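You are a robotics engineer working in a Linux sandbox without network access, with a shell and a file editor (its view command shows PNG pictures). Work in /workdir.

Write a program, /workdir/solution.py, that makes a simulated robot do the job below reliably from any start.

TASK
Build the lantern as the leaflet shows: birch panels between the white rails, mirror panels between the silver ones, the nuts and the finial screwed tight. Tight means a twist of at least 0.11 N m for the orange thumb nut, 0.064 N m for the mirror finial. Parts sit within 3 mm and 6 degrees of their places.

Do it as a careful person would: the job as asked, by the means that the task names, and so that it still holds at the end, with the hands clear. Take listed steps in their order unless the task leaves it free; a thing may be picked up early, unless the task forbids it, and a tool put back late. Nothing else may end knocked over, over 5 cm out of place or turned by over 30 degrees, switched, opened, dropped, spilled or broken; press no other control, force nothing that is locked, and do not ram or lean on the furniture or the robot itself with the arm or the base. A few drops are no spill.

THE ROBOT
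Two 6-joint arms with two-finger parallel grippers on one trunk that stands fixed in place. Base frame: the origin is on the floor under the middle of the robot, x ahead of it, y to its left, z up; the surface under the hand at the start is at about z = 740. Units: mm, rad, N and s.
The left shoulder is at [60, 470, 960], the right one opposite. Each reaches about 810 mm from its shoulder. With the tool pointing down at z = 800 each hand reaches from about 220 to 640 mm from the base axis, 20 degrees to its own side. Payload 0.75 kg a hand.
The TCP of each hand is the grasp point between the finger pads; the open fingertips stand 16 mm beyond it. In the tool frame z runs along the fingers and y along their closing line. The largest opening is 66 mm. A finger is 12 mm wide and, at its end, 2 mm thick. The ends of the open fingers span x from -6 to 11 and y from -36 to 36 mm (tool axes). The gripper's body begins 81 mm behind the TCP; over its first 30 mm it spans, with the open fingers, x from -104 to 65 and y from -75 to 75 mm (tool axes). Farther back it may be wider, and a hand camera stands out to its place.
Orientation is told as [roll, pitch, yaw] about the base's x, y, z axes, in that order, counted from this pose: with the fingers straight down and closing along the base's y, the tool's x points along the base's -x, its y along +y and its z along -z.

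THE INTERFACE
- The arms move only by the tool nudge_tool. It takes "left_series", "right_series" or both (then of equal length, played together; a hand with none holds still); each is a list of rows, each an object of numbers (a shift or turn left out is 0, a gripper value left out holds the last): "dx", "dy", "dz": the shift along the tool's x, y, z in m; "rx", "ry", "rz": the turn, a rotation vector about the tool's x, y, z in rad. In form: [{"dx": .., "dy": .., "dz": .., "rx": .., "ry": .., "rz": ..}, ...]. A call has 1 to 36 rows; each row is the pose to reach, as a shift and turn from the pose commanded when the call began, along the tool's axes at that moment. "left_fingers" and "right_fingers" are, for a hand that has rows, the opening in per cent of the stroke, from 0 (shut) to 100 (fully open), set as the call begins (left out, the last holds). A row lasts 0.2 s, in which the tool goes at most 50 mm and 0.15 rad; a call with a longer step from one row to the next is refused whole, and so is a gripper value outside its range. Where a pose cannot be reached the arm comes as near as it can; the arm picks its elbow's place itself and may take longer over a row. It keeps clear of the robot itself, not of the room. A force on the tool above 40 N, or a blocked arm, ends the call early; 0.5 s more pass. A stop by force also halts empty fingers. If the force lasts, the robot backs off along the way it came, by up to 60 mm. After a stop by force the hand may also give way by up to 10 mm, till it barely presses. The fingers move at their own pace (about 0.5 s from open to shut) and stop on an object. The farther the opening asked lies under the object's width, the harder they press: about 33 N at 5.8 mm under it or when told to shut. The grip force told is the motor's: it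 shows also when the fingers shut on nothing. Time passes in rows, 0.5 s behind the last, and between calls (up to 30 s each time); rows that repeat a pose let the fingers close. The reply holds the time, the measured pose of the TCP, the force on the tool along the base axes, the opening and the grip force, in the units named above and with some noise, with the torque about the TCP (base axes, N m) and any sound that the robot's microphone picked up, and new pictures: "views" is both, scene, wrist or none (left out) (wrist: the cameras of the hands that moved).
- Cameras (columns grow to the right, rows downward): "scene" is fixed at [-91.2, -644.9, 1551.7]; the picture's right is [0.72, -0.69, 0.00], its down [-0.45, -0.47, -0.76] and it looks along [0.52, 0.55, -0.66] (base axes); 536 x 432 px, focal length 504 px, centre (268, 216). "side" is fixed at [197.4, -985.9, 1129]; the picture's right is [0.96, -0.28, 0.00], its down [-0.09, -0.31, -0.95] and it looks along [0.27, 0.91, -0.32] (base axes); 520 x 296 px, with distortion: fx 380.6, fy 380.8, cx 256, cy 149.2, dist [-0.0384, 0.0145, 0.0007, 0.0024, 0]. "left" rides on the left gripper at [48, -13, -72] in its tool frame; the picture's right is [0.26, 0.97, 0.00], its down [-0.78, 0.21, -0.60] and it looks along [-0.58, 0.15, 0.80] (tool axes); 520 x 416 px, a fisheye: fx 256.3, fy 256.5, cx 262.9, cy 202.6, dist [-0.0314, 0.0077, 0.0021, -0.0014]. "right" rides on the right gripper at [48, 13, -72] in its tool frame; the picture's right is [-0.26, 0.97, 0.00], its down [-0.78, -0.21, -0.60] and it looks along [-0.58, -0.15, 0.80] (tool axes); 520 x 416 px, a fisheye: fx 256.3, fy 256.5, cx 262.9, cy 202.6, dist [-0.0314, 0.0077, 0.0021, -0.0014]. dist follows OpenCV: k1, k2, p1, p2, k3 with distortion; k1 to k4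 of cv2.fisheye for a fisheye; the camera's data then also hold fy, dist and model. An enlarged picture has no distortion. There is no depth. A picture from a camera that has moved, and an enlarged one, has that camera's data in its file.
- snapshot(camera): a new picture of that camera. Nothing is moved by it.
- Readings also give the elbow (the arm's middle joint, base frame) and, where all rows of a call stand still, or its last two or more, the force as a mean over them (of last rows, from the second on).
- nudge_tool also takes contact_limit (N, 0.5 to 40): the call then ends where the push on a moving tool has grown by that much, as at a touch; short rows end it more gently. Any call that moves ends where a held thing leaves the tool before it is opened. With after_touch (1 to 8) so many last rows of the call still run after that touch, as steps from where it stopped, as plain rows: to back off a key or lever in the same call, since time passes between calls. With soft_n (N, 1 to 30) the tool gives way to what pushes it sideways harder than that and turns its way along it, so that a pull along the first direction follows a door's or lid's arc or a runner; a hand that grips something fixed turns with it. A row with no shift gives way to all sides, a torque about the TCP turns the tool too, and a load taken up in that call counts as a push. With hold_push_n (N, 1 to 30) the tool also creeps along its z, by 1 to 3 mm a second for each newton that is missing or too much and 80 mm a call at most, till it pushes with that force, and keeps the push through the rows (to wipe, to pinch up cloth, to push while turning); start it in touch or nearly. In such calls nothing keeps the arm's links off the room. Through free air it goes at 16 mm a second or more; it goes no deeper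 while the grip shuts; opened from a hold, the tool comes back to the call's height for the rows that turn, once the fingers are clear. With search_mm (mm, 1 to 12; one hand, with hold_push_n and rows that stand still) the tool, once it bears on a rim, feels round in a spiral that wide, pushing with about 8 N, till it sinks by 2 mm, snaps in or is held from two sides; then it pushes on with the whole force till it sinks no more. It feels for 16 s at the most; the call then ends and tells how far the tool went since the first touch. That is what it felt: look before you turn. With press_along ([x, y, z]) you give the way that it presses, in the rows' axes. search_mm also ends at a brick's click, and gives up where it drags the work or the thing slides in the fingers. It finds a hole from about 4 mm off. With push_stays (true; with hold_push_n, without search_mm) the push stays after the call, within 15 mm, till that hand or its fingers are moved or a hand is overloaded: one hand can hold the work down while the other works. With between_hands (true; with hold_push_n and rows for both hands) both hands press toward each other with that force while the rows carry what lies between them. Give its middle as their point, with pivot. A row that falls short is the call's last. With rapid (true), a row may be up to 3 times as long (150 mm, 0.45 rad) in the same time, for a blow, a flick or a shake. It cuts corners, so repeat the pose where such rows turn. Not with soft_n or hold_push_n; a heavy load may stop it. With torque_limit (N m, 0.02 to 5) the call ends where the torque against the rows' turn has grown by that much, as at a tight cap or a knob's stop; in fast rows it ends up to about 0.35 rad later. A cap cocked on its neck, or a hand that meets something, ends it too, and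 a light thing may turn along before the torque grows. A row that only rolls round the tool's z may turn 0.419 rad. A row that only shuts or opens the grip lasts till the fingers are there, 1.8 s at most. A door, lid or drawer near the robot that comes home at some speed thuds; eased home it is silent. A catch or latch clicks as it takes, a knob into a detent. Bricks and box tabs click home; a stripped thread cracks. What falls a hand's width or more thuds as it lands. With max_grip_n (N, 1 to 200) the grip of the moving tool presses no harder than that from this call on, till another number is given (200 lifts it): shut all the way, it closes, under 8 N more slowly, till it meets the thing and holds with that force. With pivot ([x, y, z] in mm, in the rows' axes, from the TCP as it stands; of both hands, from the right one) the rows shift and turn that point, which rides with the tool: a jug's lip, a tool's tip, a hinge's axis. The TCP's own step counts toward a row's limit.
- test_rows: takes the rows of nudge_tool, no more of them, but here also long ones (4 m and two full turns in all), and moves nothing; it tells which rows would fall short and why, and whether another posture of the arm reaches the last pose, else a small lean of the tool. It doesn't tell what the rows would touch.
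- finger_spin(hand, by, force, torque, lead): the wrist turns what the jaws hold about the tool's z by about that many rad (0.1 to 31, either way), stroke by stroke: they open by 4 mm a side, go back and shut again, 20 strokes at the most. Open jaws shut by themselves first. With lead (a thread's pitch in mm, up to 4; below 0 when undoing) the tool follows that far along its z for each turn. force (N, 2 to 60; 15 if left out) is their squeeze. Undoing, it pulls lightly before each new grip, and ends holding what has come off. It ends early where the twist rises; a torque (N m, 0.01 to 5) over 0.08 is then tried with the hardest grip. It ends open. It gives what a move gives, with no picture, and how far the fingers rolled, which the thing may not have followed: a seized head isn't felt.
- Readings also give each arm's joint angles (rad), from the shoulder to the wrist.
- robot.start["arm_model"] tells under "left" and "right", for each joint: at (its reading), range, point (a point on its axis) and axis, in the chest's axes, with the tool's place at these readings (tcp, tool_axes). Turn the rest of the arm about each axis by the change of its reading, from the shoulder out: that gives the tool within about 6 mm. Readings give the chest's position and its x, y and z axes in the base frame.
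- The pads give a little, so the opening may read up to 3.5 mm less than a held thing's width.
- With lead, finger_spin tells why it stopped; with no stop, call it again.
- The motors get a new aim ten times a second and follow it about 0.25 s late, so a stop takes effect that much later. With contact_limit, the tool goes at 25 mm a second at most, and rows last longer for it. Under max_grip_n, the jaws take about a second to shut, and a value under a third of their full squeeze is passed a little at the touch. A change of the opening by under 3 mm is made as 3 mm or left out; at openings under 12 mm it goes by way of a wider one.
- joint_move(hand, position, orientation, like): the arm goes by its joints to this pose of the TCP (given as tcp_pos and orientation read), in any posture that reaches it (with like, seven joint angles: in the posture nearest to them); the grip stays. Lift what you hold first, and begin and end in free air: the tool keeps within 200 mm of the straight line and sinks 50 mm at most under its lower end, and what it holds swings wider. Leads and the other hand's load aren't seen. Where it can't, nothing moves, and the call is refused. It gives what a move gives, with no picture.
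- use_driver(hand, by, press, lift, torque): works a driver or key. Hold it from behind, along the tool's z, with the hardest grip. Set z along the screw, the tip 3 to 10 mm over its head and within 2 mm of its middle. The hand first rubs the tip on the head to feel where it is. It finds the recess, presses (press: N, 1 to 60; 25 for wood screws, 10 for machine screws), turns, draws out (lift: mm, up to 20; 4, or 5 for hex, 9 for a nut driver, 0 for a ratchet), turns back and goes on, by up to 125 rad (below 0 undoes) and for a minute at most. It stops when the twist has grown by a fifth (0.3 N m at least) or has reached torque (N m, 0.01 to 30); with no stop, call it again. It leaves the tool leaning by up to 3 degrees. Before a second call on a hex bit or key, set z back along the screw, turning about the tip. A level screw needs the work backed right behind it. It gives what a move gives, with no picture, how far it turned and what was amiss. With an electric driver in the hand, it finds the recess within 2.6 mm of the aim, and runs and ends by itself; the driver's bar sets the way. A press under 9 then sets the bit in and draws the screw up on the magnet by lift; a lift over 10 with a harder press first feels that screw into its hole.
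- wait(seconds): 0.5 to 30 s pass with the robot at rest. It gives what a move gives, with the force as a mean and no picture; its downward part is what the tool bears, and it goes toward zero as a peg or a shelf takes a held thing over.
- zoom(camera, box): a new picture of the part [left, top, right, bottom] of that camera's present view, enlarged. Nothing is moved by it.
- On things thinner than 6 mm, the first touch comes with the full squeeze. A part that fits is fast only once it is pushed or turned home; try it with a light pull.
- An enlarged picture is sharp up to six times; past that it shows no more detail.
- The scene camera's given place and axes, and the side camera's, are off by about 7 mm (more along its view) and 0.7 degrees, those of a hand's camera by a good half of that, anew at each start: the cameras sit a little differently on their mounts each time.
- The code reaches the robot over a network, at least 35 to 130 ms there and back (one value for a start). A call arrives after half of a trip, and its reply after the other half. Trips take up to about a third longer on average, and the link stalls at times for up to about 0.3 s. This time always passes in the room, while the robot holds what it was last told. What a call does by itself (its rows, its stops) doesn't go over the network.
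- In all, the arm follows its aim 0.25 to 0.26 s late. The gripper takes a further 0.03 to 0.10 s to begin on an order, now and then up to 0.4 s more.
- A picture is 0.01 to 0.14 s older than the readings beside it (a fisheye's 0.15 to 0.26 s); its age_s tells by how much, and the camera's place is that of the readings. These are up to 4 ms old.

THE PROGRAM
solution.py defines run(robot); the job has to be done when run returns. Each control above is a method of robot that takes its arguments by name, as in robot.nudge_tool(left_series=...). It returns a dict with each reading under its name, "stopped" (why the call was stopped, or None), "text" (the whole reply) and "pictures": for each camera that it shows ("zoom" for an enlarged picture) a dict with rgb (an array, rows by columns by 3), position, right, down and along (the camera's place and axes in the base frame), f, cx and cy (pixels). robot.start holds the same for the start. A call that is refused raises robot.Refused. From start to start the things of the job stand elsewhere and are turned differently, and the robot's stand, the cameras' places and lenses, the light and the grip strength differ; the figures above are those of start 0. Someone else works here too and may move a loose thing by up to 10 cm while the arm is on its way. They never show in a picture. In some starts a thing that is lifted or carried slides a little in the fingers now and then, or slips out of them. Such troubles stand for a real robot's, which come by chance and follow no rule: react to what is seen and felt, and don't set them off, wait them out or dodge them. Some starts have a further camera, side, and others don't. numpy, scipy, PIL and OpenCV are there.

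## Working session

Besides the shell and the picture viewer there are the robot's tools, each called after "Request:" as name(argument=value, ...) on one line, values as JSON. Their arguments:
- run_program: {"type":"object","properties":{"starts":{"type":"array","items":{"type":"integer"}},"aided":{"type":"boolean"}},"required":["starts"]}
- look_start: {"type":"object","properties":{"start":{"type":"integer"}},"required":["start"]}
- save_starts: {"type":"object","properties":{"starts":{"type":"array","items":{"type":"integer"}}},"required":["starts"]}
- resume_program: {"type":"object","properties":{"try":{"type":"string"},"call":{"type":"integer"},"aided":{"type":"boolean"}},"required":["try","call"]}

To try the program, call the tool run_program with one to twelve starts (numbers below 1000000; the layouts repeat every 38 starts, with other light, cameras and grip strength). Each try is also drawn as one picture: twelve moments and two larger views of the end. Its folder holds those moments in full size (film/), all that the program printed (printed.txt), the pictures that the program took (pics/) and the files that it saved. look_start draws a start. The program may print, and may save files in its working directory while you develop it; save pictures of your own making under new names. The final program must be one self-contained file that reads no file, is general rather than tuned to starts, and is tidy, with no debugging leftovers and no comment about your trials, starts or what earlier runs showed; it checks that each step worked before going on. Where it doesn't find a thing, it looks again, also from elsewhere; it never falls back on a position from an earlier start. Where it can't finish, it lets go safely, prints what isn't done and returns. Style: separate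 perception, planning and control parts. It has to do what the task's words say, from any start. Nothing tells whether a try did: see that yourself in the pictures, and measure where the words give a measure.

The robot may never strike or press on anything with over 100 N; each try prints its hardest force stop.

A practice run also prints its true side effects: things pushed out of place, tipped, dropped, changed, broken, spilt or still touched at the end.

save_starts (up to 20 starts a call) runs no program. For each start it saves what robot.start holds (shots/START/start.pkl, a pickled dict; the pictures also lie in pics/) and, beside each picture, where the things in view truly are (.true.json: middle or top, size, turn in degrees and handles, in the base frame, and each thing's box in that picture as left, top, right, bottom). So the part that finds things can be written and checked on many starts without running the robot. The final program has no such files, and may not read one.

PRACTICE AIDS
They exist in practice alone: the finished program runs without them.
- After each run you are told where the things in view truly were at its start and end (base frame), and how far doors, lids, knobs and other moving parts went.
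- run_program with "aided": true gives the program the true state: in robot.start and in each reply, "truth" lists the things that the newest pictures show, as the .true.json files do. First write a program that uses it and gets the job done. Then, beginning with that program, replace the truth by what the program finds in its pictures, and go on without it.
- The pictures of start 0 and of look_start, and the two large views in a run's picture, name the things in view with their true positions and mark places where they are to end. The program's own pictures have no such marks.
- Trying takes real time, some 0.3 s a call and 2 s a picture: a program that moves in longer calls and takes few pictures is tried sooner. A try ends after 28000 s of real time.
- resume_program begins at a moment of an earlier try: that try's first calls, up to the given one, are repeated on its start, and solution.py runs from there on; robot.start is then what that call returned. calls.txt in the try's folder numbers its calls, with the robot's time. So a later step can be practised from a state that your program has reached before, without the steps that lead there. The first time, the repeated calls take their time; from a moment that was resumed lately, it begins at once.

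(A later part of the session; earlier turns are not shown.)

Request:
run_program(starts=[47,52,119,132,117,127,382,384,386,390])

```text
start 47: the program ran to its end; ended at 2029 s after 1043 calls; force stops 0; side effects: none; picture: runs/018_start47/film.png
truly, at the start (base frame, mm): battery candle middle [336.0, -138.0, 787.0], turned -45.0 degrees; silver post middle [265.0, 185.0, 797.0], turned -90.0 degrees; birch panel middle [420.0, 195.0, 797.0], turned -90.0 degrees; silver post middle [265.0, 265.0, 797.0], turned -90.0 degrees; mirror panel middle [505.0, 235.0, 797.0], turned -90.0 degrees; silver post middle [265.0, 345.0, 797.0], turned -90.0 degrees; birch panel middle [420.0, 285.0, 797.0], turned -90.0 degrees; silver post middle [325.0, 225.0, 797.0], turned -90.0 degrees; mirror panel middle [505.0, 325.0, 797.0], turned -90.0 degrees; silver post middle [325.0, 305.0, 797.0], turned -90.0 degrees; birch panel middle [420.0, 375.0, 797.0], turned -90.0 degrees; silver post middle [325.0, 385.0, 797.0], turned -90.0 degrees; mirror panel middle [505.0, 415.0, 797.0], turned -90.0 degrees; top frame middle [455.0, -286.0, 754.0], turned -90.0 degrees; lantern roof middle [450.0, -130.0, 774.0], turned -90.0 degrees; orange thumb nut middle [283.0, -208.0, 760.0], turned -66.0 degrees
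truly, at the end (base frame, mm): battery candle middle [390.0, 34.0, 803.0], turned -130.0 degrees; silver post middle [446.0, 1.0, 813.0], turned -173.0 degrees; birch panel middle [446.0, 32.0, 813.0], turned -91.0 degrees; silver post middle [334.0, 68.0, 813.0], turned -135.0 degrees; mirror panel middle [421.0, 84.0, 813.0], turned -31.0 degrees; silver post middle [333.0, 3.0, 813.0], turned -162.0 degrees; birch panel middle [361.0, 83.0, 813.0], turned 29.0 degrees; silver post middle [447.0, 66.0, 813.0], turned -98.0 degrees; mirror panel middle [416.0, -15.0, 813.0], turned -151.0 degrees; silver post middle [391.0, 100.0, 813.0], turned -112.0 degrees; birch panel middle [361.0, -14.0, 813.0], turned -31.0 degrees; silver post middle [389.0, -31.0, 813.0], turned 86.0 degrees; mirror panel middle [334.0, 33.0, 813.0], turned 89.0 degrees; top frame middle [390.0, 34.0, 865.0], turned -91.0 degrees; lantern roof middle [390.0, 35.0, 887.0], turned -92.0 degrees; orange thumb nut middle [446.0, 1.0, 880.0], turned -144.0 degrees
The lantern is built.

start 52: the program ran to its end; ended at 1179 s after 602 calls; force stops 0; side effects: none; picture: runs/018_start52/film.png
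truly, at the start (base frame, mm): battery candle middle [430.0, -266.0, 787.0], turned 43.0 degrees; silver post middle [365.0, 85.0, 797.0], turned -90.0 degrees; birch panel middle [520.0, 95.0, 797.0], turned -90.0 degrees; silver post middle [365.0, 165.0, 797.0], turned -90.0 degrees; mirror panel middle [605.0, 135.0, 797.0], turned -90.0 degrees; silver post middle [365.0, 245.0, 797.0], turned -90.0 degrees; birch panel middle [520.0, 185.0, 797.0], turned -90.0 degrees; silver post middle [425.0, 125.0, 797.0], turned -90.0 degrees; mirror panel middle [605.0, 225.0, 797.0], turned -90.0 degrees; silver post middle [425.0, 205.0, 797.0], turned -90.0 degrees; birch panel middle [520.0, 275.0, 797.0], turned -90.0 degrees; silver post middle [425.0, 285.0, 797.0], turned -90.0 degrees; mirror panel middle [605.0, 315.0, 797.0], turned -90.0 degrees; top frame middle [512.0, -446.0, 754.0], turned -90.0 degrees; lantern roof middle [583.0, -235.0, 774.0], turned -20.0 degrees; orange thumb nut middle [365.0, -305.0, 760.0], turned -90.0 degrees
truly, at the end (base frame, mm): battery candle middle [483.0, -61.0, 803.0], turned 39.0 degrees; silver post middle [540.0, -92.0, 813.0], turned -107.0 degrees; birch panel middle [539.0, -60.0, 813.0], turned 91.0 degrees; silver post middle [426.0, -29.0, 813.0], turned -135.0 degrees; mirror panel middle [597.0, 141.0, 797.0], turned -89.0 degrees; silver post middle [428.0, -94.0, 813.0], turned 111.0 degrees; birch panel middle [361.0, 56.0, 752.0], turned -46.0 degrees; silver post middle [484.0, -126.0, 813.0], turned -34.0 degrees; mirror panel middle [596.0, 231.0, 797.0], turned -89.0 degrees; silver post middle [482.0, 4.0, 813.0], turned 114.0 degrees; birch panel middle [456.0, -110.0, 813.0], turned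 151.0 degrees; silver post middle [539.0, -28.0, 813.0], turned 127.0 degrees; mirror panel middle [595.0, 322.0, 797.0], turned -89.0 degrees; top frame middle [509.0, -441.0, 754.0], turned -89.0 degrees; lantern roof middle [578.0, -229.0, 774.0], turned -19.0 degrees; orange thumb nut middle [361.0, -301.0, 760.0], turned -89.0 degrees
Not finished: the fingers missed the birch panel. Not in place: 1 x birch panel, 3 x mirror panel, 1 x frame, 3 x nut, 1 x roof, 1 x finial.
obot, name)(**arguments)
  File "solution.py", line 2519, in f
    if Dev.troubles > Dev.most_troubles or Dev.t > Dev.most_time or time.time() - Dev.t0 > Dev.most_wall or os.path.exists('/workdir/tmp/abort'): raise Abort()
                                                                                                                                                  ^^^^^^^^^^^^^
<run_path>.Abort

start 119: the program ran to its end; ended at 192 s after 115 calls; force stops 0; side effects: none; picture: runs/018_start119/film.png
truly, at the start (base frame, mm): battery candle middle [411.0, -150.0, 787.0], turned 163.0 degrees; silver post middle [415.0, 185.0, 797.0], turned -90.0 degrees; birch panel middle [570.0, 195.0, 797.0], turned -90.0 degrees; silver post middle [415.0, 265.0, 797.0], turned -90.0 degrees; mirror panel middle [655.0, 235.0, 797.0], turned -90.0 degrees; silver post middle [415.0, 345.0, 797.0], turned -90.0 degrees; birch panel middle [570.0, 285.0, 797.0], turned -90.0 degrees; silver post middle [475.0, 225.0, 797.0], turned -90.0 degrees; mirror panel middle [655.0, 325.0, 797.0], turned -90.0 degrees; silver post middle [475.0, 305.0, 797.0], turned -90.0 degrees; birch panel middle [570.0, 375.0, 797.0], turned -90.0 degrees; silver post middle [475.0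, 385.0, 797.0], turned -90.0 degrees; mirror panel middle [655.0, 415.0, 797.0], turned -90.0 degrees; top frame middle [585.0, -382.0, 754.0], turned -60.0 degrees; lantern roof middle [616.0, -198.0, 774.0], turned 4.0 degrees; orange thumb nut middle [415.0, -205.0, 760.0], turned -90.0 degrees
truly, at the end (base frame, mm): battery candle middle [406.0, -1.0, 787.0], turned 164.0 degrees; silver post middle [415.0, 185.0, 797.0], turned -90.0 degrees; birch panel middle [570.0, 195.0, 797.0], turned -90.0 degrees; silver post middle [415.0, 265.0, 797.0], turned -90.0 degrees; mirror panel middle [655.0, 235.0, 797.0], turned -90.0 degrees; silver post middle [415.0, 345.0, 797.0], turned -90.0 degrees; birch panel middle [570.0, 285.0, 797.0], turned -90.0 degrees; silver post middle [475.0, 225.0, 797.0], turned -90.0 degrees; mirror panel middle [655.0, 325.0, 797.0], turned -90.0 degrees; silver post middle [475.0, 305.0, 797.0], turned -90.0 degrees; birch panel middle [570.0, 375.0, 797.0], turned -90.0 degrees; silver post middle [475.0, 385.0, 797.0], turned -90.0 degrees; mirror panel middle [655.0, 415.0, 797.0], turned -90.0 degrees; top frame middle [585.0, -382.0, 754.0], turned -60.0 degrees; lantern roof middle [616.0, -198.0, 774.0], turned 4.0 degrees; orange thumb nut middle [415.0, -205.0, 760.0], turned -90.0 degrees
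Not finished: no free way for the right arm. Not in place: 1 x candle, 6 x post, 3 x birch panel, 3 x mirror panel, 1 x frame, 3 x nut, 1 x roof, 1 x finial.

start 132: the program ran to its end; ended at 2184 s after 1086 calls; force stops 0; side effects: none; picture: runs/018_start132/film.png
truly, at the start (base frame, mm): battery candle middle [386.0, -187.0, 787.0], turned -61.0 degrees; silver post middle [415.0, 135.0, 797.0], turned -90.0 degrees; birch panel middle [570.0, 145.0, 797.0], turned -90.0 degrees; silver post middle [415.0, 215.0, 797.0], turned -90.0 degrees; mirror panel middle [655.0, 185.0, 797.0], turned -90.0 degrees; silver post middle [415.0, 295.0, 797.0], turned -90.0 degrees; birch panel middle [570.0, 235.0, 797.0], turned -90.0 degrees; silver post middle [475.0, 175.0, 797.0], turned -90.0 degrees; mirror panel middle [655.0, 275.0, 797.0], turned -90.0 degrees; silver post middle [475.0, 255.0, 797.0], turned -90.0 degrees; birch panel middle [570.0, 325.0, 797.0], turned -90.0 degrees; silver post middle [475.0, 335.0, 797.0], turned -90.0 degrees; mirror panel middle [655.0, 365.0, 797.0], turned -90.0 degrees; top frame middle [605.0, -336.0, 754.0], turned -90.0 degrees; lantern roof middle [589.0, -166.0, 774.0], turned -179.0 degrees; orange thumb nut middle [415.0, -255.0, 760.0], turned -90.0 degrees
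truly, at the end (base frame, mm): battery candle middle [537.0, -15.0, 803.0], turned 116.0 degrees; silver post middle [594.0, -47.0, 813.0], turned -124.0 degrees; birch panel middle [509.0, -63.0, 813.0], turned 150.0 degrees; silver post middle [538.0, -79.0, 813.0], turned 136.0 degrees; mirror panel middle [482.0, -16.0, 813.0], turned -90.0 degrees; silver post middle [594.0, 18.0, 813.0], turned 128.0 degrees; birch panel middle [594.0, -16.0, 813.0], turned 90.0 degrees; silver post middle [537.0, 51.0, 813.0], turned -128.0 degrees; mirror panel middle [565.0, -64.0, 813.0], turned 30.0 degrees; silver post middle [481.0, 18.0, 813.0], turned -143.0 degrees; birch panel middle [508.0, 33.0, 813.0], turned 30.0 degrees; silver post middle [482.0, -47.0, 813.0], turned 143.0 degrees; mirror panel middle [564.0, 35.0, 813.0], turned -30.0 degrees; top frame middle [539.0, -13.0, 865.0], turned 30.0 degrees; lantern roof middle [538.0, -14.0, 887.0], turned 149.0 degrees; orange thumb nut middle [482.0, -47.0, 880.0], turned -115.0 degrees
The lantern is built.

start 117: the program ran to its end; ended at 1012 s after 640 calls; force stops 0; side effects: none; picture: runs/018_start117/film.png
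truly, at the start (base frame, mm): battery candle middle [290.0, 61.0, 787.0], turned 87.0 degrees; silver post middle [315.0, 285.0, 797.0], turned -90.0 degrees; birch panel middle [470.0, 295.0, 797.0], turned -90.0 degrees; silver post middle [315.0, 365.0, 797.0], turned -90.0 degrees; mirror panel middle [555.0, 335.0, 797.0], turned -90.0 degrees; silver post middle [315.0, 445.0, 797.0], turned -90.0 degrees; birch panel middle [470.0, 385.0, 797.0], turned -90.0 degrees; silver post middle [375.0, 325.0, 797.0], turned -90.0 degrees; mirror panel middle [555.0, 425.0, 797.0], turned -90.0 degrees; silver post middle [375.0, 405.0, 797.0], turned -90.0 degrees; birch panel middle [470.0, 475.0, 797.0], turned -90.0 degrees; silver post middle [375.0, 485.0, 797.0], turned -90.0 degrees; mirror panel middle [555.0, 515.0, 797.0], turned -90.0 degrees; top frame middle [447.0, -302.0, 754.0], turned 131.0 degrees; lantern roof middle [453.0, -14.0, 774.0], turned -7.0 degrees; orange thumb nut middle [315.0, -105.0, 760.0], turned -90.0 degrees
truly, at the end (base frame, mm): battery candle middle [441.0, 134.0, 803.0], turned 92.0 degrees; silver post middle [440.0, 200.0, 813.0], turned -159.0 degrees; birch panel middle [497.0, 135.0, 813.0], turned -90.0 degrees; silver post middle [384.0, 102.0, 813.0], turned -157.0 degrees; mirror panel middle [470.0, 85.0, 813.0], turned 30.0 degrees; silver post middle [385.0, 167.0, 813.0], turned 160.0 degrees; birch panel middle [413.0, 85.0, 813.0], turned -30.0 degrees; silver post middle [497.0, 103.0, 813.0], turned -167.0 degrees; mirror panel middle [555.0, 425.0, 797.0], turned -90.0 degrees; silver post middle [497.0, 167.0, 813.0], turned -144.0 degrees; birch panel middle [414.0, 184.0, 813.0], turned -150.0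 degrees; silver post middle [440.0, 69.0, 813.0], turned 175.0 degrees; mirror panel middle [469.0, 183.0, 813.0], turned 150.0 degrees; top frame middle [447.0, -302.0, 754.0], turned 131.0 degrees; lantern roof middle [453.0, -14.0, 774.0], turned -7.0 degrees; orange thumb nut middle [315.0, -105.0, 760.0], turned -90.0 degrees
Not finished: no mirror panel is to be found. Not in place: 1 x mirror panel, 1 x frame, 3 x nut, 1 x roof, 1 x finial.

start 127: the program ran to its end; ended at 1676 s after 861 calls; force stops 0; side effects: none; picture: runs/018_start127/film.png
truly, at the start (base frame, mm): battery candle middle [331.0, -92.0, 787.0], turned -121.0 degrees; silver post middle [365.0, 135.0, 797.0], turned -90.0 degrees; birch panel middle [520.0, 145.0, 797.0], turned -90.0 degrees; silver post middle [365.0, 215.0, 797.0], turned -90.0 degrees; mirror panel middle [605.0, 185.0, 797.0], turned -90.0 degrees; silver post middle [365.0, 295.0, 797.0], turned -90.0 degrees; birch panel middle [520.0, 235.0, 797.0], turned -90.0 degrees; silver post middle [425.0, 175.0, 797.0], turned -90.0 degrees; mirror panel middle [605.0, 275.0, 797.0], turned -90.0 degrees; silver post middle [425.0, 255.0, 797.0], turned -90.0 degrees; birch panel middle [520.0, 325.0, 797.0], turned -90.0 degrees; silver post middle [425.0, 335.0, 797.0], turned -90.0 degrees; mirror panel middle [605.0, 365.0, 797.0], turned -90.0 degrees; top frame middle [505.0, -453.0, 754.0], turned -76.0 degrees; lantern roof middle [550.0, -180.0, 774.0], turned -90.0 degrees; orange thumb nut middle [354.0, -261.0, 760.0], turned -170.0 degrees
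truly, at the end (base frame, mm): battery candle middle [490.0, -15.0, 803.0], turned 159.0 degrees; silver post middle [545.0, -48.0, 813.0], turned -130.0 degrees; birch panel middle [463.0, 34.0, 813.0], turned 29.0 degrees; silver post middle [489.0, -80.0, 813.0], turned 83.0 degrees; mirror panel middle [433.0, -12.0, 813.0], turned -91.0 degrees; silver post middle [433.0, -47.0, 813.0], turned 50.0 degrees; birch panel middle [460.0, -63.0, 813.0], turned -31.0 degrees; silver post middle [491.0, 50.0, 813.0], turned -91.0 degrees; mirror panel middle [516.0, -65.0, 813.0], turned -151.0 degrees; silver post middle [546.0, 16.0, 813.0], turned 81.0 degrees; birch panel middle [546.0, -15.0, 813.0], turned -91.0 degrees; silver post middle [434.0, 18.0, 813.0], turned -73.0 degrees; mirror panel middle [517.0, 34.0, 813.0], turned -31.0 degrees; top frame middle [491.0, -14.0, 865.0], turned 29.0 degrees; lantern roof middle [490.0, -15.0, 887.0], turned -92.0 degrees; orange thumb nut middle [546.0, -48.0, 880.0], turned 11.0 degrees
The lantern is built.

start 382: the program did not end by itself; ended at 543 s after 388 calls; force stops 0; side effects: none; picture: runs/018_start382/film.png
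truly, at the start (base frame, mm): battery candle middle [456.0, -163.0, 787.0], turned 77.0 degrees; silver post middle [365.0, 135.0, 797.0], turned -90.0 degrees; birch panel middle [520.0, 145.0, 797.0], turned -90.0 degrees; silver post middle [365.0, 215.0, 797.0], turned -90.0 degrees; mirror panel middle [605.0, 185.0, 797.0], turned -90.0 degrees; silver post middle [365.0, 295.0, 797.0], turned -90.0 degrees; birch panel middle [520.0, 235.0, 797.0], turned -90.0 degrees; silver post middle [425.0, 175.0, 797.0], turned -90.0 degrees; mirror panel middle [605.0, 275.0, 797.0], turned -90.0 degrees; silver post middle [425.0, 255.0, 797.0], turned -90.0 degrees; birch panel middle [520.0, 325.0, 797.0], turned -90.0 degrees; silver post middle [425.0, 335.0, 797.0], turned -90.0 degrees; mirror panel middle [605.0, 365.0, 797.0], turned -90.0 degrees; top frame middle [565.0, -422.0, 754.0], turned 99.0 degrees; lantern roof middle [578.0, -230.0, 774.0], turned -32.0 degrees; orange thumb nut middle [365.0, -255.0, 760.0], turned -90.0 degrees
truly, at the end (base frame, mm): battery candle middle [490.0, -15.0, 803.0], turned 69.0 degrees; silver post middle [547.0, -47.0, 813.0], turned -111.0 degrees; birch panel middle [520.0, 145.0, 797.0], turned -90.0 degrees; silver post middle [546.0, 18.0, 813.0], turned 127.0 degrees; mirror panel middle [605.0, 185.0, 797.0], turned -90.0 degrees; silver post middle [500.0, -50.0, 781.0], turned 155.0 degrees; birch panel middle [520.0, 235.0, 797.0], turned -90.0 degrees; silver post middle [490.0, 49.0, 813.0], turned -69.0 degrees; mirror panel middle [605.0, 275.0, 797.0], turned -90.0 degrees; silver post middle [434.0, 17.0, 813.0], turned -154.0 degrees; birch panel middle [520.0, 325.0, 797.0], turned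 -90.0 degrees; silver post middle [490.0, -80.0, 813.0], turned 113.0 degrees; mirror panel middle [605.0, 365.0, 797.0], turned -90.0 degrees; top frame middle [565.0, -422.0, 754.0], turned 99.0 degrees; lantern roof middle [578.0, -230.0, 774.0], turned -32.0 degrees; orange thumb nut middle [365.0, -255.0, 760.0], turned -90.0 degrees

start 384: the program did not end by itself; ended at 556 s after 365 calls; force stops 0; side effects: none; picture: runs/018_start384/film.png
truly, at the start (base frame, mm): battery candle middle [557.0, 23.0, 787.0], turned -41.0 degrees; silver post middle [315.0, 235.0, 797.0], turned -90.0 degrees; birch panel middle [470.0, 245.0, 797.0], turned -90.0 degrees; silver post middle [315.0, 315.0, 797.0], turned -90.0 degrees; mirror panel middle [555.0, 285.0, 797.0], turned -90.0 degrees; silver post middle [315.0, 395.0, 797.0], turned -90.0 degrees; birch panel middle [470.0, 335.0, 797.0], turned -90.0 degrees; silver post middle [375.0, 275.0, 797.0], turned -90.0 degrees; mirror panel middle [555.0, 375.0, 797.0], turned -90.0 degrees; silver post middle [375.0, 355.0, 797.0], turned -90.0 degrees; birch panel middle [470.0, 425.0, 797.0], turned -90.0 degrees; silver post middle [375.0, 435.0, 797.0], turned -90.0 degrees; mirror panel middle [555.0, 465.0, 797.0], turned -90.0 degrees; top frame middle [505.0, -236.0, 754.0], turned -90.0 degrees; lantern roof middle [500.0, -80.0, 774.0], turned -90.0 degrees; orange thumb nut middle [315.0, -155.0, 760.0], turned -90.0 degrees
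truly, at the end (base frame, mm): battery candle middle [441.0, 84.0, 803.0], turned -105.0 degrees; silver post middle [497.0, 52.0, 813.0], turned -157.0 degrees; birch panel middle [470.0, 245.0, 797.0], turned -90.0 degrees; silver post middle [385.0, 118.0, 814.0], turned -84.0 degrees; mirror panel middle [555.0, 285.0, 797.0], turned -90.0 degrees; silver post middle [361.0, 203.0, 757.0], turned -151.0 degrees; birch panel middle [470.0, 335.0, 797.0], turned -90.0 degrees; silver post middle [497.0, 117.0, 813.0], turned -102.0 degrees; mirror panel middle [555.0, 375.0, 797.0], turned -90.0 degrees; silver post middle [442.0, 149.0, 813.0], turned -118.0 degrees; birch panel middle [470.0, 425.0, 797.0], turned -90.0 degrees; silver post middle [441.0, 19.0, 813.0], turned -68.0 degrees; mirror panel middle [555.0, 465.0, 797.0], turned -90.0 degrees; top frame middle [505.0, -236.0, 754.0], turned -90.0 degrees; lantern roof middle [500.0, -80.0, 774.0], turned -90.0 degrees; orange thumb nut middle [315.0, -155.0, 760.0], turned -90.0 degrees

start 386: the program did not end by itself; ended at 333 s after 165 calls; force stops 0; side effects: none; picture: runs/018_start386/film.png
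truly, at the start (base frame, mm): battery candle middle [349.0, -52.0, 787.0], turned -75.0 degrees; silver post middle [365.0, 135.0, 797.0], turned -90.0 degrees; birch panel middle [520.0, 145.0, 797.0], turned -90.0 degrees; silver post middle [365.0, 215.0, 797.0], turned -90.0 degrees; mirror panel middle [605.0, 185.0, 797.0], turned -90.0 degrees; silver post middle [365.0, 295.0, 797.0], turned -90.0 degrees; birch panel middle [520.0, 235.0, 797.0], turned -90.0 degrees; silver post middle [425.0, 175.0, 797.0], turned -90.0 degrees; mirror panel middle [605.0, 275.0, 797.0], turned -90.0 degrees; silver post middle [425.0, 255.0, 797.0], turned -90.0 degrees; birch panel middle [520.0, 325.0, 797.0], turned -90.0 degrees; silver post middle [425.0, 335.0, 797.0], turned -90.0 degrees; mirror panel middle [605.0, 365.0, 797.0], turned -90.0 degrees; top frame middle [555.0, -336.0, 754.0], turned -90.0 degrees; lantern roof middle [550.0, -180.0, 774.0], turned -90.0 degrees; orange thumb nut middle [365.0, -255.0, 760.0], turned -90.0 degrees
truly, at the end (base frame, mm): battery candle middle [113.0, -135.0, 68.0], turned 122.0 degrees; silver post middle [365.0, 135.0, 797.0], turned -90.0 degrees; birch panel middle [520.0, 145.0, 797.0], turned -90.0 degrees; silver post middle [365.0, 215.0, 797.0], turned -90.0 degrees; mirror panel middle [605.0, 185.0, 797.0], turned -90.0 degrees; silver post middle [365.0, 295.0, 797.0], turned -90.0 degrees; birch panel middle [520.0, 235.0, 797.0], turned -90.0 degrees; silver post middle [425.0, 175.0, 797.0], turned -90.0 degrees; mirror panel middle [605.0, 275.0, 797.0], turned -90.0 degrees; silver post middle [425.0, 255.0, 797.0], turned -90.0 degrees; birch panel middle [520.0, 325.0, 797.0], turned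 -90.0 degrees; silver post middle [425.0, 335.0, 797.0], turned -90.0 degrees; mirror panel middle [605.0, 365.0, 797.0], turned -90.0 degrees; top frame middle [555.0, -336.0, 754.0], turned -90.0 degrees; lantern roof middle [550.0, -180.0, 774.0], turned -90.0 degrees; orange thumb nut middle [365.0, -255.0, 760.0], turned -90.0 degrees

start 390: the program ran to its end; ended at 604 s after 352 calls; force stops 0; side effects: none; picture: runs/018_start390/film.png
truly, at the start (base frame, mm): battery candle middle [337.0, 42.0, 787.0], turned 82.0 degrees; silver post middle [365.0, 135.0, 797.0], turned -90.0 degrees; birch panel middle [520.0, 145.0, 797.0], turned -90.0 degrees; silver post middle [365.0, 215.0, 797.0], turned -90.0 degrees; mirror panel middle [605.0, 185.0, 797.0], turned -90.0 degrees; silver post middle [365.0, 295.0, 797.0], turned -90.0 degrees; birch panel middle [520.0, 235.0, 797.0], turned -90.0 degrees; silver post middle [425.0, 175.0, 797.0], turned -90.0 degrees; mirror panel middle [605.0, 275.0, 797.0], turned -90.0 degrees; silver post middle [425.0, 255.0, 797.0], turned -90.0 degrees; birch panel middle [520.0, 325.0, 797.0], turned -90.0 degrees; silver post middle [425.0, 335.0, 797.0], turned -90.0 degrees; mirror panel middle [605.0, 365.0, 797.0], turned -90.0 degrees; top frame middle [548.0, -252.0, 754.0], turned -2.0 degrees; lantern roof middle [336.0, -160.0, 774.0], turned 67.0 degrees; orange thumb nut middle [365.0, -255.0, 760.0], turned -90.0 degrees
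truly, at the end (base frame, mm): battery candle middle [490.0, -16.0, 803.0], turned 34.0 degrees; silver post middle [546.0, -48.0, 813.0], turned -113.0 degrees; birch panel middle [511.0, 211.0, 780.0], turned 51.0 degrees; silver post middle [490.0, -81.0, 813.0], turned 131.0 degrees; mirror panel middle [605.0, 185.0, 797.0], turned -90.0 degrees; silver post middle [434.0, 17.0, 814.0], turned -160.0 degrees; birch panel middle [521.0, 235.0, 797.0], turned -90.0 degrees; silver post middle [490.0, 49.0, 813.0], turned -125.0 degrees; mirror panel middle [605.0, 275.0, 797.0], turned -90.0 degrees; silver post middle [537.0, 64.0, 774.0], turned 14.0 degrees; birch panel middle [520.0, 325.0, 797.0], turned -90.0 degrees; silver post middle [546.0, 17.0, 813.0], turned 101.0 degrees; mirror panel middle [605.0, 365.0, 797.0], turned -90.0 degrees; top frame middle [548.0, -252.0, 754.0], turned -2.0 degrees; lantern roof middle [336.0, -160.0, 774.0], turned 67.0 degrees; orange thumb nut middle [365.0, -255.0, 760.0], turned -90.0 degrees
Not finished: no post is to be found. Not in place: 1 x post, 3 x birch panel, 3 x mirror panel, 1 x frame, 3 x nut, 1 x roof, 1 x finial.
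```

```bash
cd /workdir && for s in 47 52 119 132 117 127 382 384 386 390; do echo "== $s"; grep -E "TROUBLE|END|DROPPED" runs/018_start$s/log.txt | cut -c1-220; done
```

```text
== 47
 334  509.6 TROUBLE the birch panel isn't where it was
 462  788.3 TROUBLE the mirror panel isn't where it was
 476  818.5 TROUBLE the mirror panel isn't where it was
 520  887.9 TROUBLE the mirror panel isn't where it was
 639 1080.0 TROUBLE the frame slipped out of the fingers
1043 2028.8 END cpu 547.69 wall 8316.30 rss 1877
== 52
 424  691.7 TROUBLE the fingers missed the birch panel
 445  754.2 TROUBLE the birch panel slipped out of the fingers
 459  803.3 TROUBLE the birch panel isn't where it was
 486  869.6 TROUBLE the fingers missed the birch panel
 506  931.8 TROUBLE the fingers missed the birch panel
 533 1000.5 TROUBLE the fingers missed the birch panel
 555 1064.4 TROUBLE the fingers missed the birch panel
 577 1120.4 TROUBLE the fingers missed the birch panel
 602 1178.5 TROUBLE the fingers missed the birch panel
 602 1178.5 END cpu 333.20 wall 3574.97 rss 427
== 119
  84  153.6 TROUBLE no free way for the right arm
  88  160.2 TROUBLE no free way for the right arm
  92  164.2 TROUBLE no free way for the right arm
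  96  168.3 TROUBLE no free way for the right arm
 100  172.4 TROUBLE no free way for the right arm
 104  176.6 TROUBLE no free way for the right arm
 108  180.4 TROUBLE no free way for the right arm
 112  184.5 TROUBLE no free way for the right arm
 115  191.9 END cpu 44.86 wall 548.97 rss 421
== 132
 379  635.7 TROUBLE the birch panel isn't where it was
 393  667.3 TROUBLE the birch panel isn't where it was
 630 1113.1 TROUBLE the frame has moved
 636 1120.6 TROUBLE the frame has moved
1086 2184.3 END cpu 256.06 wall 8670.73 rss 422
== 117
 323  457.1 TROUBLE the birch panel isn't where it was
 470  669.7 TROUBLE the mirror panel doesn't go into its place
 522  740.6 TROUBLE the mirror panel isn't where it was
 536  769.2 TROUBLE the mirror panel isn't where it was
 550  797.8 TROUBLE the mirror panel isn't where it was
 640 1011.7 END cpu 589.73 wall 3374.62 rss 1750
== 127
 861 1676.3 END cpu 114.31 wall 7170.99 rss 418
== 382
 228  350.0 DROPPED post [201.33 193.54 105.56] 2 14
 230  351.7 TROUBLE the post slipped out of the fingers
 332  472.9 TROUBLE the post doesn't go into its place
 337  478.3 DROPPED post [-55.91  31.56 151.82] 1 1
 339  480.4 TROUBLE the post slipped out of the fingers
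 348  490.5 TROUBLE the post isn't where it was
== 384
  65  130.1 TROUBLE the candle isn't where it was
 240  378.4 DROPPED post [ 99.58 159.8  149.98] 5 11
 242  380.4 TROUBLE the post slipped out of the fingers
 256  403.9 TROUBLE the post isn't where it was
 281  443.8 DROPPED post [ 33.34  85.63 152.48] 14 18
 283  445.6 TROUBLE the post slipped out of the fingers
 328  502.3 TROUBLE the post isn't where it was
== 386
  73  142.7 DROPPED candle [-62.27  73.8  148.04] 4 10
  75  144.7 TROUBLE the candle slipped out of the fingers
== 390
 198  315.8 DROPPED post [  0.36   6.39 190.09] 19 28
 200  317.7 TROUBLE the post slipped out of the fingers
 352  604.4 END cpu 501.92 wall 2117.41 rss 1807
```

View /workdir/runs/018_start47/film.png

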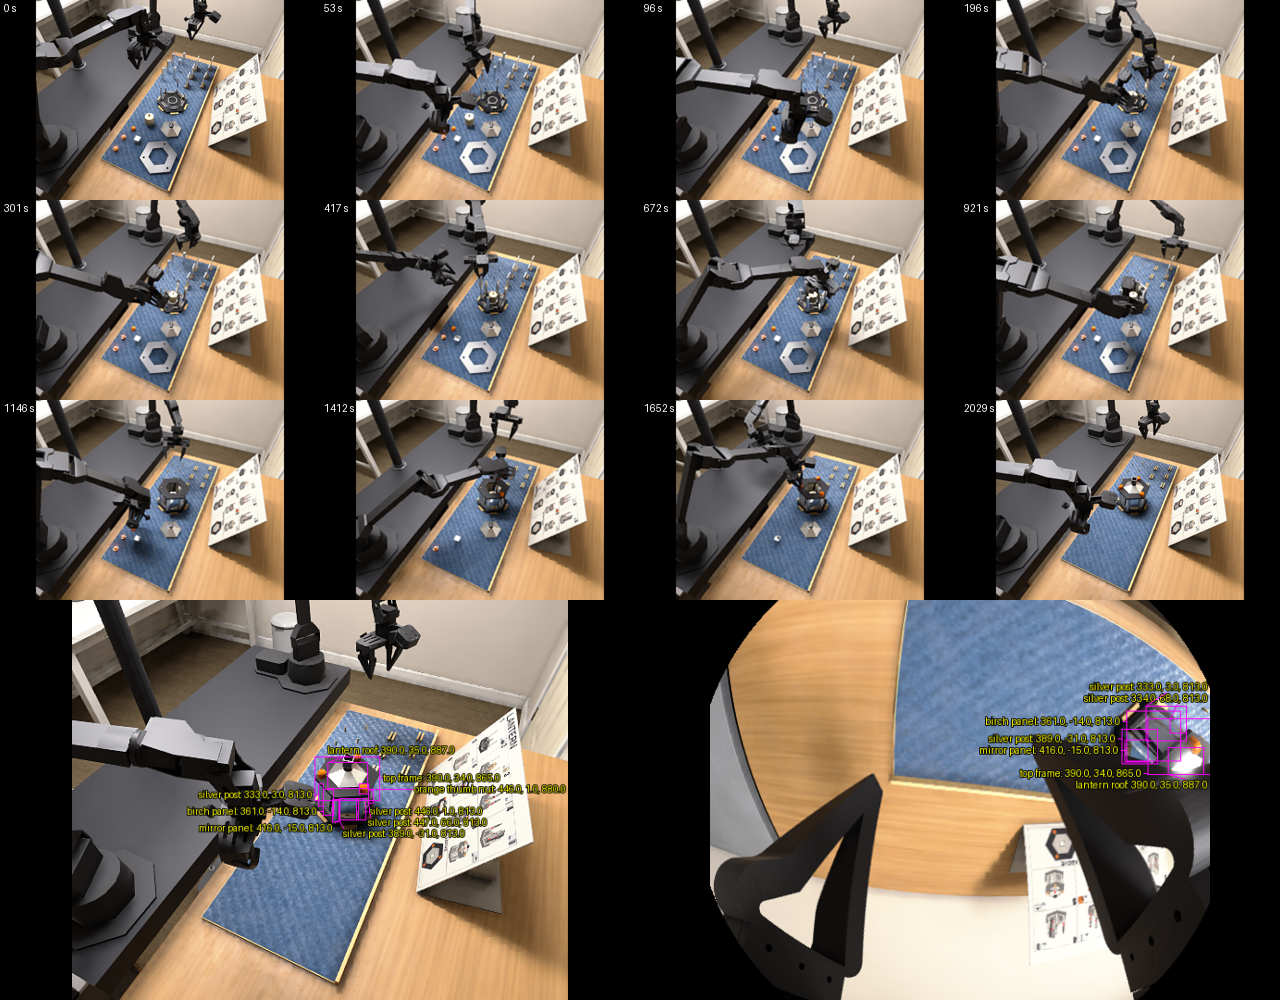

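```bash
cd /workdir
cat src/o_build.py
```

```text
# ======================================================================
# The job: taking parts and putting them in their places
# ======================================================================

class Handler(Lookout):
    """Takes a part up and puts it down, checking each step."""

    HOVER, PROBE, CAUGHT, PULL = 9., 5.5, 1.5, 4.5
    PECKS = ((0, 0), (0, 0), (1, 0), (-1, 0), (0, 1), (0, -1))

    def take(self, move):
        """Picks a part up. Returns the arm that holds it."""
        thing, take = move.thing, move.take
        arm, rise = self.arms[take.side], pickup(thing.kind, thing.pose).way[-1][1]
        thing.pose = take.pose
        self.go(arm, arm.readings(shift(z=rise) @ take.tool), [take.tool], opening=STROKE, rest=1)
        self.check_on(arm, thing)
        tool = thing.pose @ inverse(take.pose) @ take.tool
        if gap(tool, take.tool)[0] > 8:
            raise Trouble("the %s has moved" % thing.kind.name)
        arm.drive.work_fingers(take.opening)
        arm.glide(shift(z=rise - 8) @ tool, shift(z=self.HOVER) @ tool, speed=45.)
        arm.aim(PAD, apply(tool, PAD), self.HOVER, min(1., (take.opening - take.grasp.width) / 14))
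        arm.dip(PAD, apply(tool, PAD)[2])
        arm.grip()
        note("gripped", arm.drive.opening, tw(inverse(tool) @ arm.tool), self.link.reply[arm.side + "_finger_force"])
        if not arm.feels(take.grasp.width) or arm.drive.opening > take.grasp.width + 3:
            arm.let_go(take.opening)
            raise Lost(thing, "the fingers missed the %s" % thing.kind.name)
        self.world.things.remove(thing)
        arm.load = Load(thing, inverse(take.grasp.tool), take.grasp)
        arm.glide(shift(z=rise) @ tool, speed=45.)
        return arm

    def put(self, arm, places):
        """Puts what a hand holds at the first of some places that it can reach."""
        thing = arm.load.thing
        place, put = self.bring(arm, places)
        screw = self.engage(arm, place, put) if place.mouth else None
        if screw:
            self.tighten(arm, screw)
        else:
            self.lower(arm, place, put.pose)
        arm.drive.relax()
        thing.pose = levelled(screw.pose(screw.angle, 0) if screw else put.pose, place.pose[2, 3])
        thing.placed = screw is not None
        self.world.things.append(thing)
        arm.let_go(put.opening)
        arm.glide(shift(z=min(45., place.way[-1][1] + 15)) @ arm.goal, speed=50.)
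        arm.drive.work_fingers(STROKE)
        self.confirm(thing)

    def bring(self, arm, places):
        """Carries a held part to just short of a place, and measures it there. Returns the place and the stance."""
        for _ in range(3):
            place, put = plan_put(self.world, arm.side, arm.load, places)
            turned = [put.pose @ turn_z(-angle) for angle in np.arange(put.sweep, 0, -0.6)]
            tools = [arm.holding(pose) for pose in way_in(place, put) + turned]
            self.go(arm, arm.readings(tools[0]), tools)
            self.watch(arm, place, put.pose, tools)
            arm.glide(arm.holding(last_look(place, put)), speed=70., rest=1)
            self.check_load(arm)
            if gap(arm.holding(put.pose), put.tool)[0] < 6:
                return place, put
            arm.back_out()
        raise Trouble("the %s doesn't keep still in the hand" % place.kind.name)

    def watch(self, arm, place, pose, tools):
        """Sets the other arm's camera where it sees a part meet its place, clear of some poses of the tool."""
        watcher, kind = arm.other, place.kind
        room = self.world.room(watcher.side, [Hand(arm.side, arm.readings(tool), STROKE, arm.load) for tool in tools])
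        meeting = levelled(pose, (place.mouth or 0.) + self.HOVER)
        points = apply(meeting, kind.skin[kind.skin[:, 2] < 12])
        blockers = Solids.join([self.world.solids(), hand_solids(arm.side, arm.load.grasp.width).at(arm.holding(meeting))])
        sight = points.mean(0) - (arm.holding(meeting) @ self.calibration.mount[arm.side])[:3, 3]
        sight /= np.linalg.norm(sight)
        best = watch_posture(room, points, blockers, sight)
        camera = watcher.tool @ self.calibration.mount[watcher.side]
        ray = apply(inverse(camera), points.mean(0))
        sees = ray[1] < 0.25 * ray[2] and np.hypot(*ray[:2]) < 0.6 * ray[2]
        stays = room.clearance(watcher.tool, STROKE) > 15 and (
            best is None or sees and watch_merit(camera, points, blockers, sight) > best[0] - 0.3)
        note("watch", best and best[0], stays)
        if not stays:
            try:
                watcher.travel(best[1], opening=STROKE) if best else self.park(watcher)
            except Blocked:
                self.park(watcher)

    def engage(self, arm, place, put):
        """Brings a held part down till its place has caught it. On a thread it returns the screw."""
        hover = levelled(put.pose, place.mouth + self.HOVER + 1)
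        arm.glide(arm.holding(last_look(place, put)), arm.holding(hover), speed=45.)
        for offset in self.PECKS:
            depth = self.peck(arm, place, put.pose, offset)
            if not put.sweep and depth > self.CAUGHT:
                return None
            if put.sweep and -1.5 < depth < 3.5:
                screw = Screw(arm, put)
                screw.start()
                if self.thread_holds(arm, place):
                    return screw
            arm.glide(shift(z=hover[2, 3] - arm.held[2, 3]) @ arm.tool, arm.holding(hover), speed=45., rest=1)
            self.check_load(arm)
            if gap(arm.held, hover)[1] > 1 * DEG or gap(arm.held, hover)[0] > 3:
                arm.glide(arm.holding(hover), speed=40.)
        raise Trouble("the %s doesn't go into its place" % place.kind.name)

    def peck(self, arm, place, pose, offset):
        """Sets a held part on the mouth of its place with a light push. Returns how deep it has sunk in."""
        tip = arm.load.in_hand[:3, 3]
        arm.aim(tip, np.r_[apply(pose, (*offset, 0))[:2], place.mouth + 0.5], self.HOVER, 0.5)
        arm.dip(tip, max(place.mouth - self.PROBE, pose[2, 3] - 0.5 if pose[2, 3] > place.pose[2, 3] + 1 else 0.))
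        if not place.kind.thread and -0.3 < place.mouth - arm.held[2, 3] <= self.CAUGHT:
            arm.dip(tip, arm.held[2, 3] - 4)
        note("PECK", place.kind.name, offset, arm.held[:3, 3] - [*pose[:2, 3], place.mouth], tw(inverse(pose) @ arm.held)[3:])
        return place.mouth - arm.held[2, 3] if np.linalg.norm((arm.held - pose)[:2, 3]) < 4 else -np.inf

    def thread_holds(self, arm, place):
        """Tries a thread with a light pull: the hand is held back, or the loose part under it comes along."""
        before = arm.held[2, 3]
        arm.dip(arm.load.in_hand[:3, 3], before + self.PULL)
        rise = arm.held[2, 3] - before
        note("PULL", rise)
        if rise > self.PULL / 2 and place.on:
            carrier, = self.world.placed(place.on)
            seen = self.check_place(carrier)
            rise -= 0. if seen is None else seen[2, 3] - carrier.pose[2, 3]
        return rise < self.PULL / 2

    def tighten(self, arm, screw):
        """Drives a caught screw home. Where the fingers come off, it makes sure of the part and goes on."""
        thing, arm.load = arm.load.thing, None
        for _ in range(3):
            try:
                return screw.drive_home()
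            except Trouble as trouble:
                note("TROUBLE", trouble)
                arm.let_go(screw.put.opening)
                arm.back_out()
            screw.hold, screw.left = screw.grasp.tool, max(screw.left, 0)
            self.go(arm, arm.readings(screw.tool(30.)), rest=1)
            thing.pose = screw.pose(screw.angle, screw.left)
            if self.check_place(thing) is None:
                raise Lost(thing, "the %s has come off its thread" % thing.kind.name)
            arm.glide(screw.tool(screw.RAISE), speed=30.)
        arm.back_out()
        raise Hopeless("the %s can't be screwed tight" % thing.kind.name)

    def lower(self, arm, place, pose):
        """Lowers a held part, stage by stage, to a pose. If that is on its seat, it is pressed on lightly."""
        end = pose[2, 3] - (3 if pose[2, 3] < place.pose[2, 3] + 1 else 0)
        for _ in range(2):
            height = np.inf
            while height > end and arm.held[2, 3] < height + 8:
                height = max(end, arm.held[2, 3] - 28 if arm.held[2, 3] > end + 34 else end)
                arm.glide(arm.holding(levelled(pose, height)), speed=35.)
                note("lower", height, arm.held[:3, 3] - pose[:3, 3], tw(inverse(pose) @ arm.held)[3:], self.link.reply[arm.side + "_force"])
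            off = (arm.held - pose)[:3, 3]
            if off[2] < 2.2 and np.hypot(*off[:2]) < 4:
                return
            arm.drive.relax()
            self.check_load(arm)
        raise Trouble("the %s doesn't go down to its seat" % place.kind.name)

    def confirm(self, thing):
        """Looks at a part that has been let go.

        If it is neither to be seen there nor anywhere round about, it is where the hand felt it to be.
        """
        seen, others = self.check_place(thing), len(self.world.loose(thing.kind)) - 1
        if thing.placed:
            if seen is not None and seen[2, 3] > thing.pose[2, 3] + 3:
                print("The %s is tight, but seems to stand too high." % thing.kind.name)
        elif seen is not None:
            thing.pose = seen if in_lantern(seen) else levelled(seen, 0.)
        else:
            self.world.things.remove(thing)
            self.search(thing.pose[:3, 3])
            if len(self.world.loose(thing.kind)) <= others:
                self.world.things.append(thing)


class Builder(Handler):
    """Works through the leaflet."""

    TRIES = 9

    def __init__(self, robot):
        super().__init__(robot)
        self.todo = None

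    def persist(self, step, tries, seat=None):
        """Repeats a step till it says that it is through, putting right what goes wrong in between."""
        trouble = None
        for _ in range(tries):
            try:
                if trouble:
                    self.recover(trouble, seat)
                trouble = None
                checkpoint(self, seat and seat.kind.name)
                if step():
                    return
            except Trouble as error:
                trouble = error
                note("TROUBLE", trouble)
        raise Hopeless(trouble or "too many tries")

    def recover(self, trouble, seat):
        """Takes the hands up and, if a part has got lost, looks for it: in its seat, then round about."""
        if isinstance(trouble, Lost) and trouble.thing in self.world.things:
            self.world.things.remove(trouble.thing)
        for arm in self.arms.values():
            arm.back_out()
        if isinstance(trouble, Lost):
            near_seat = in_lantern(trouble.thing.pose) and not seat.kind.thread
            seen = self.check_place(Thing(seat.kind, seat.pose)) if near_seat else None
            if seen is None:
                self.search(trouble.thing.pose[:3, 3])
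            else:
                self.world.things.append(Thing(seat.kind, seen))

    def prepare(self):
        self.wake()
        views = []
        for side in ("right", "left"):
            views += self.calibrate(self.arms[side], first=not views)
            self.park(self.arms[side])
        ahead = self.world.from_robot((1, 0, 0))
        self.todo = [seat for step in leaflet(white_sides(views))
                     for seat in sorted(step, key=lambda seat: -seat.pose[:3, 3] @ ahead)]
        self.survey(views[::4], fallen=False)
        return True

    def build(self):
        while self.todo:
            seat = self.located(self.todo[0])
            self.persist(lambda: self.advance(seat), self.TRIES, seat)
            self.todo.pop(0)

    def located(self, seat):
        """A seat where the part that carries it has come to sit."""
        if seat.on is None:
            return seat
        carrier, = self.world.placed(seat.on)
        aside = apply(carrier.pose, (0, 0, seat.pose[2, 3] - carrier.pose[2, 3]))[:2]
        return seat._replace(pose=shift(*aside) @ seat.pose)

    def filled(self, seat):
        for thing in self.world.loose(seat.kind):
            thing.placed = not seat.kind.thread and sits_in(seat, thing.pose)
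        return any(gap(thing.pose, seat.pose)[0] < 8 for thing in self.world.placed(seat.kind))

    def advance(self, seat):
        """Makes one move toward filling a seat. True if it is filled."""
        arm = next((arm for arm in self.arms.values() if arm.load), None)
        if arm:
            self.put(arm, [seat] + stopovers(self.world, seat.kind))
        elif not self.filled(seat):
            if not self.world.loose(seat.kind):
                self.survey()
            if not self.world.loose(seat.kind):
                raise Hopeless("no %s is to be found" % seat.kind.name)
            move = plan_next(self.world, seat)
            note("PLAN", seat.kind.name, move.take.side, move.cost, np.arccos(-move.put.tool[2, 2]) / DEG, move.place is seat, move.place.pose[:3, 3], move.put.sweep / DEG)
            self.put(self.take(move), [move.place])
        return self.filled(seat)

    def withdraw(self):
        """Sets down what a hand still holds, and takes both hands clear."""
        for arm in sorted(self.arms.values(), key=lambda arm: (not arm.load, -arm.tool[2, 3])):
            try:
                if arm.load:
                    self.put(arm, stopovers(self.world, arm.load.thing.kind))
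                self.go(arm, self.parking(arm))
            except Trouble as trouble:
                print("The %s hand stays where it is: %s." % (arm.side, trouble))


def run(robot):
    builder = Builder(robot)
    try:
        builder.persist(builder.prepare, 2)
        builder.build()
        print("The lantern is built.")
    except (Hopeless, Trouble) as reason:
        undone = Counter(KIT) - Counter(thing.kind for thing in builder.world.placed())
        print("Not finished: %s. Not in place: %s." % (reason, ", ".join("%d x %s" % (count, kind.name)
                                                                         for kind, count in undone.items())))
    builder.withdraw()
```

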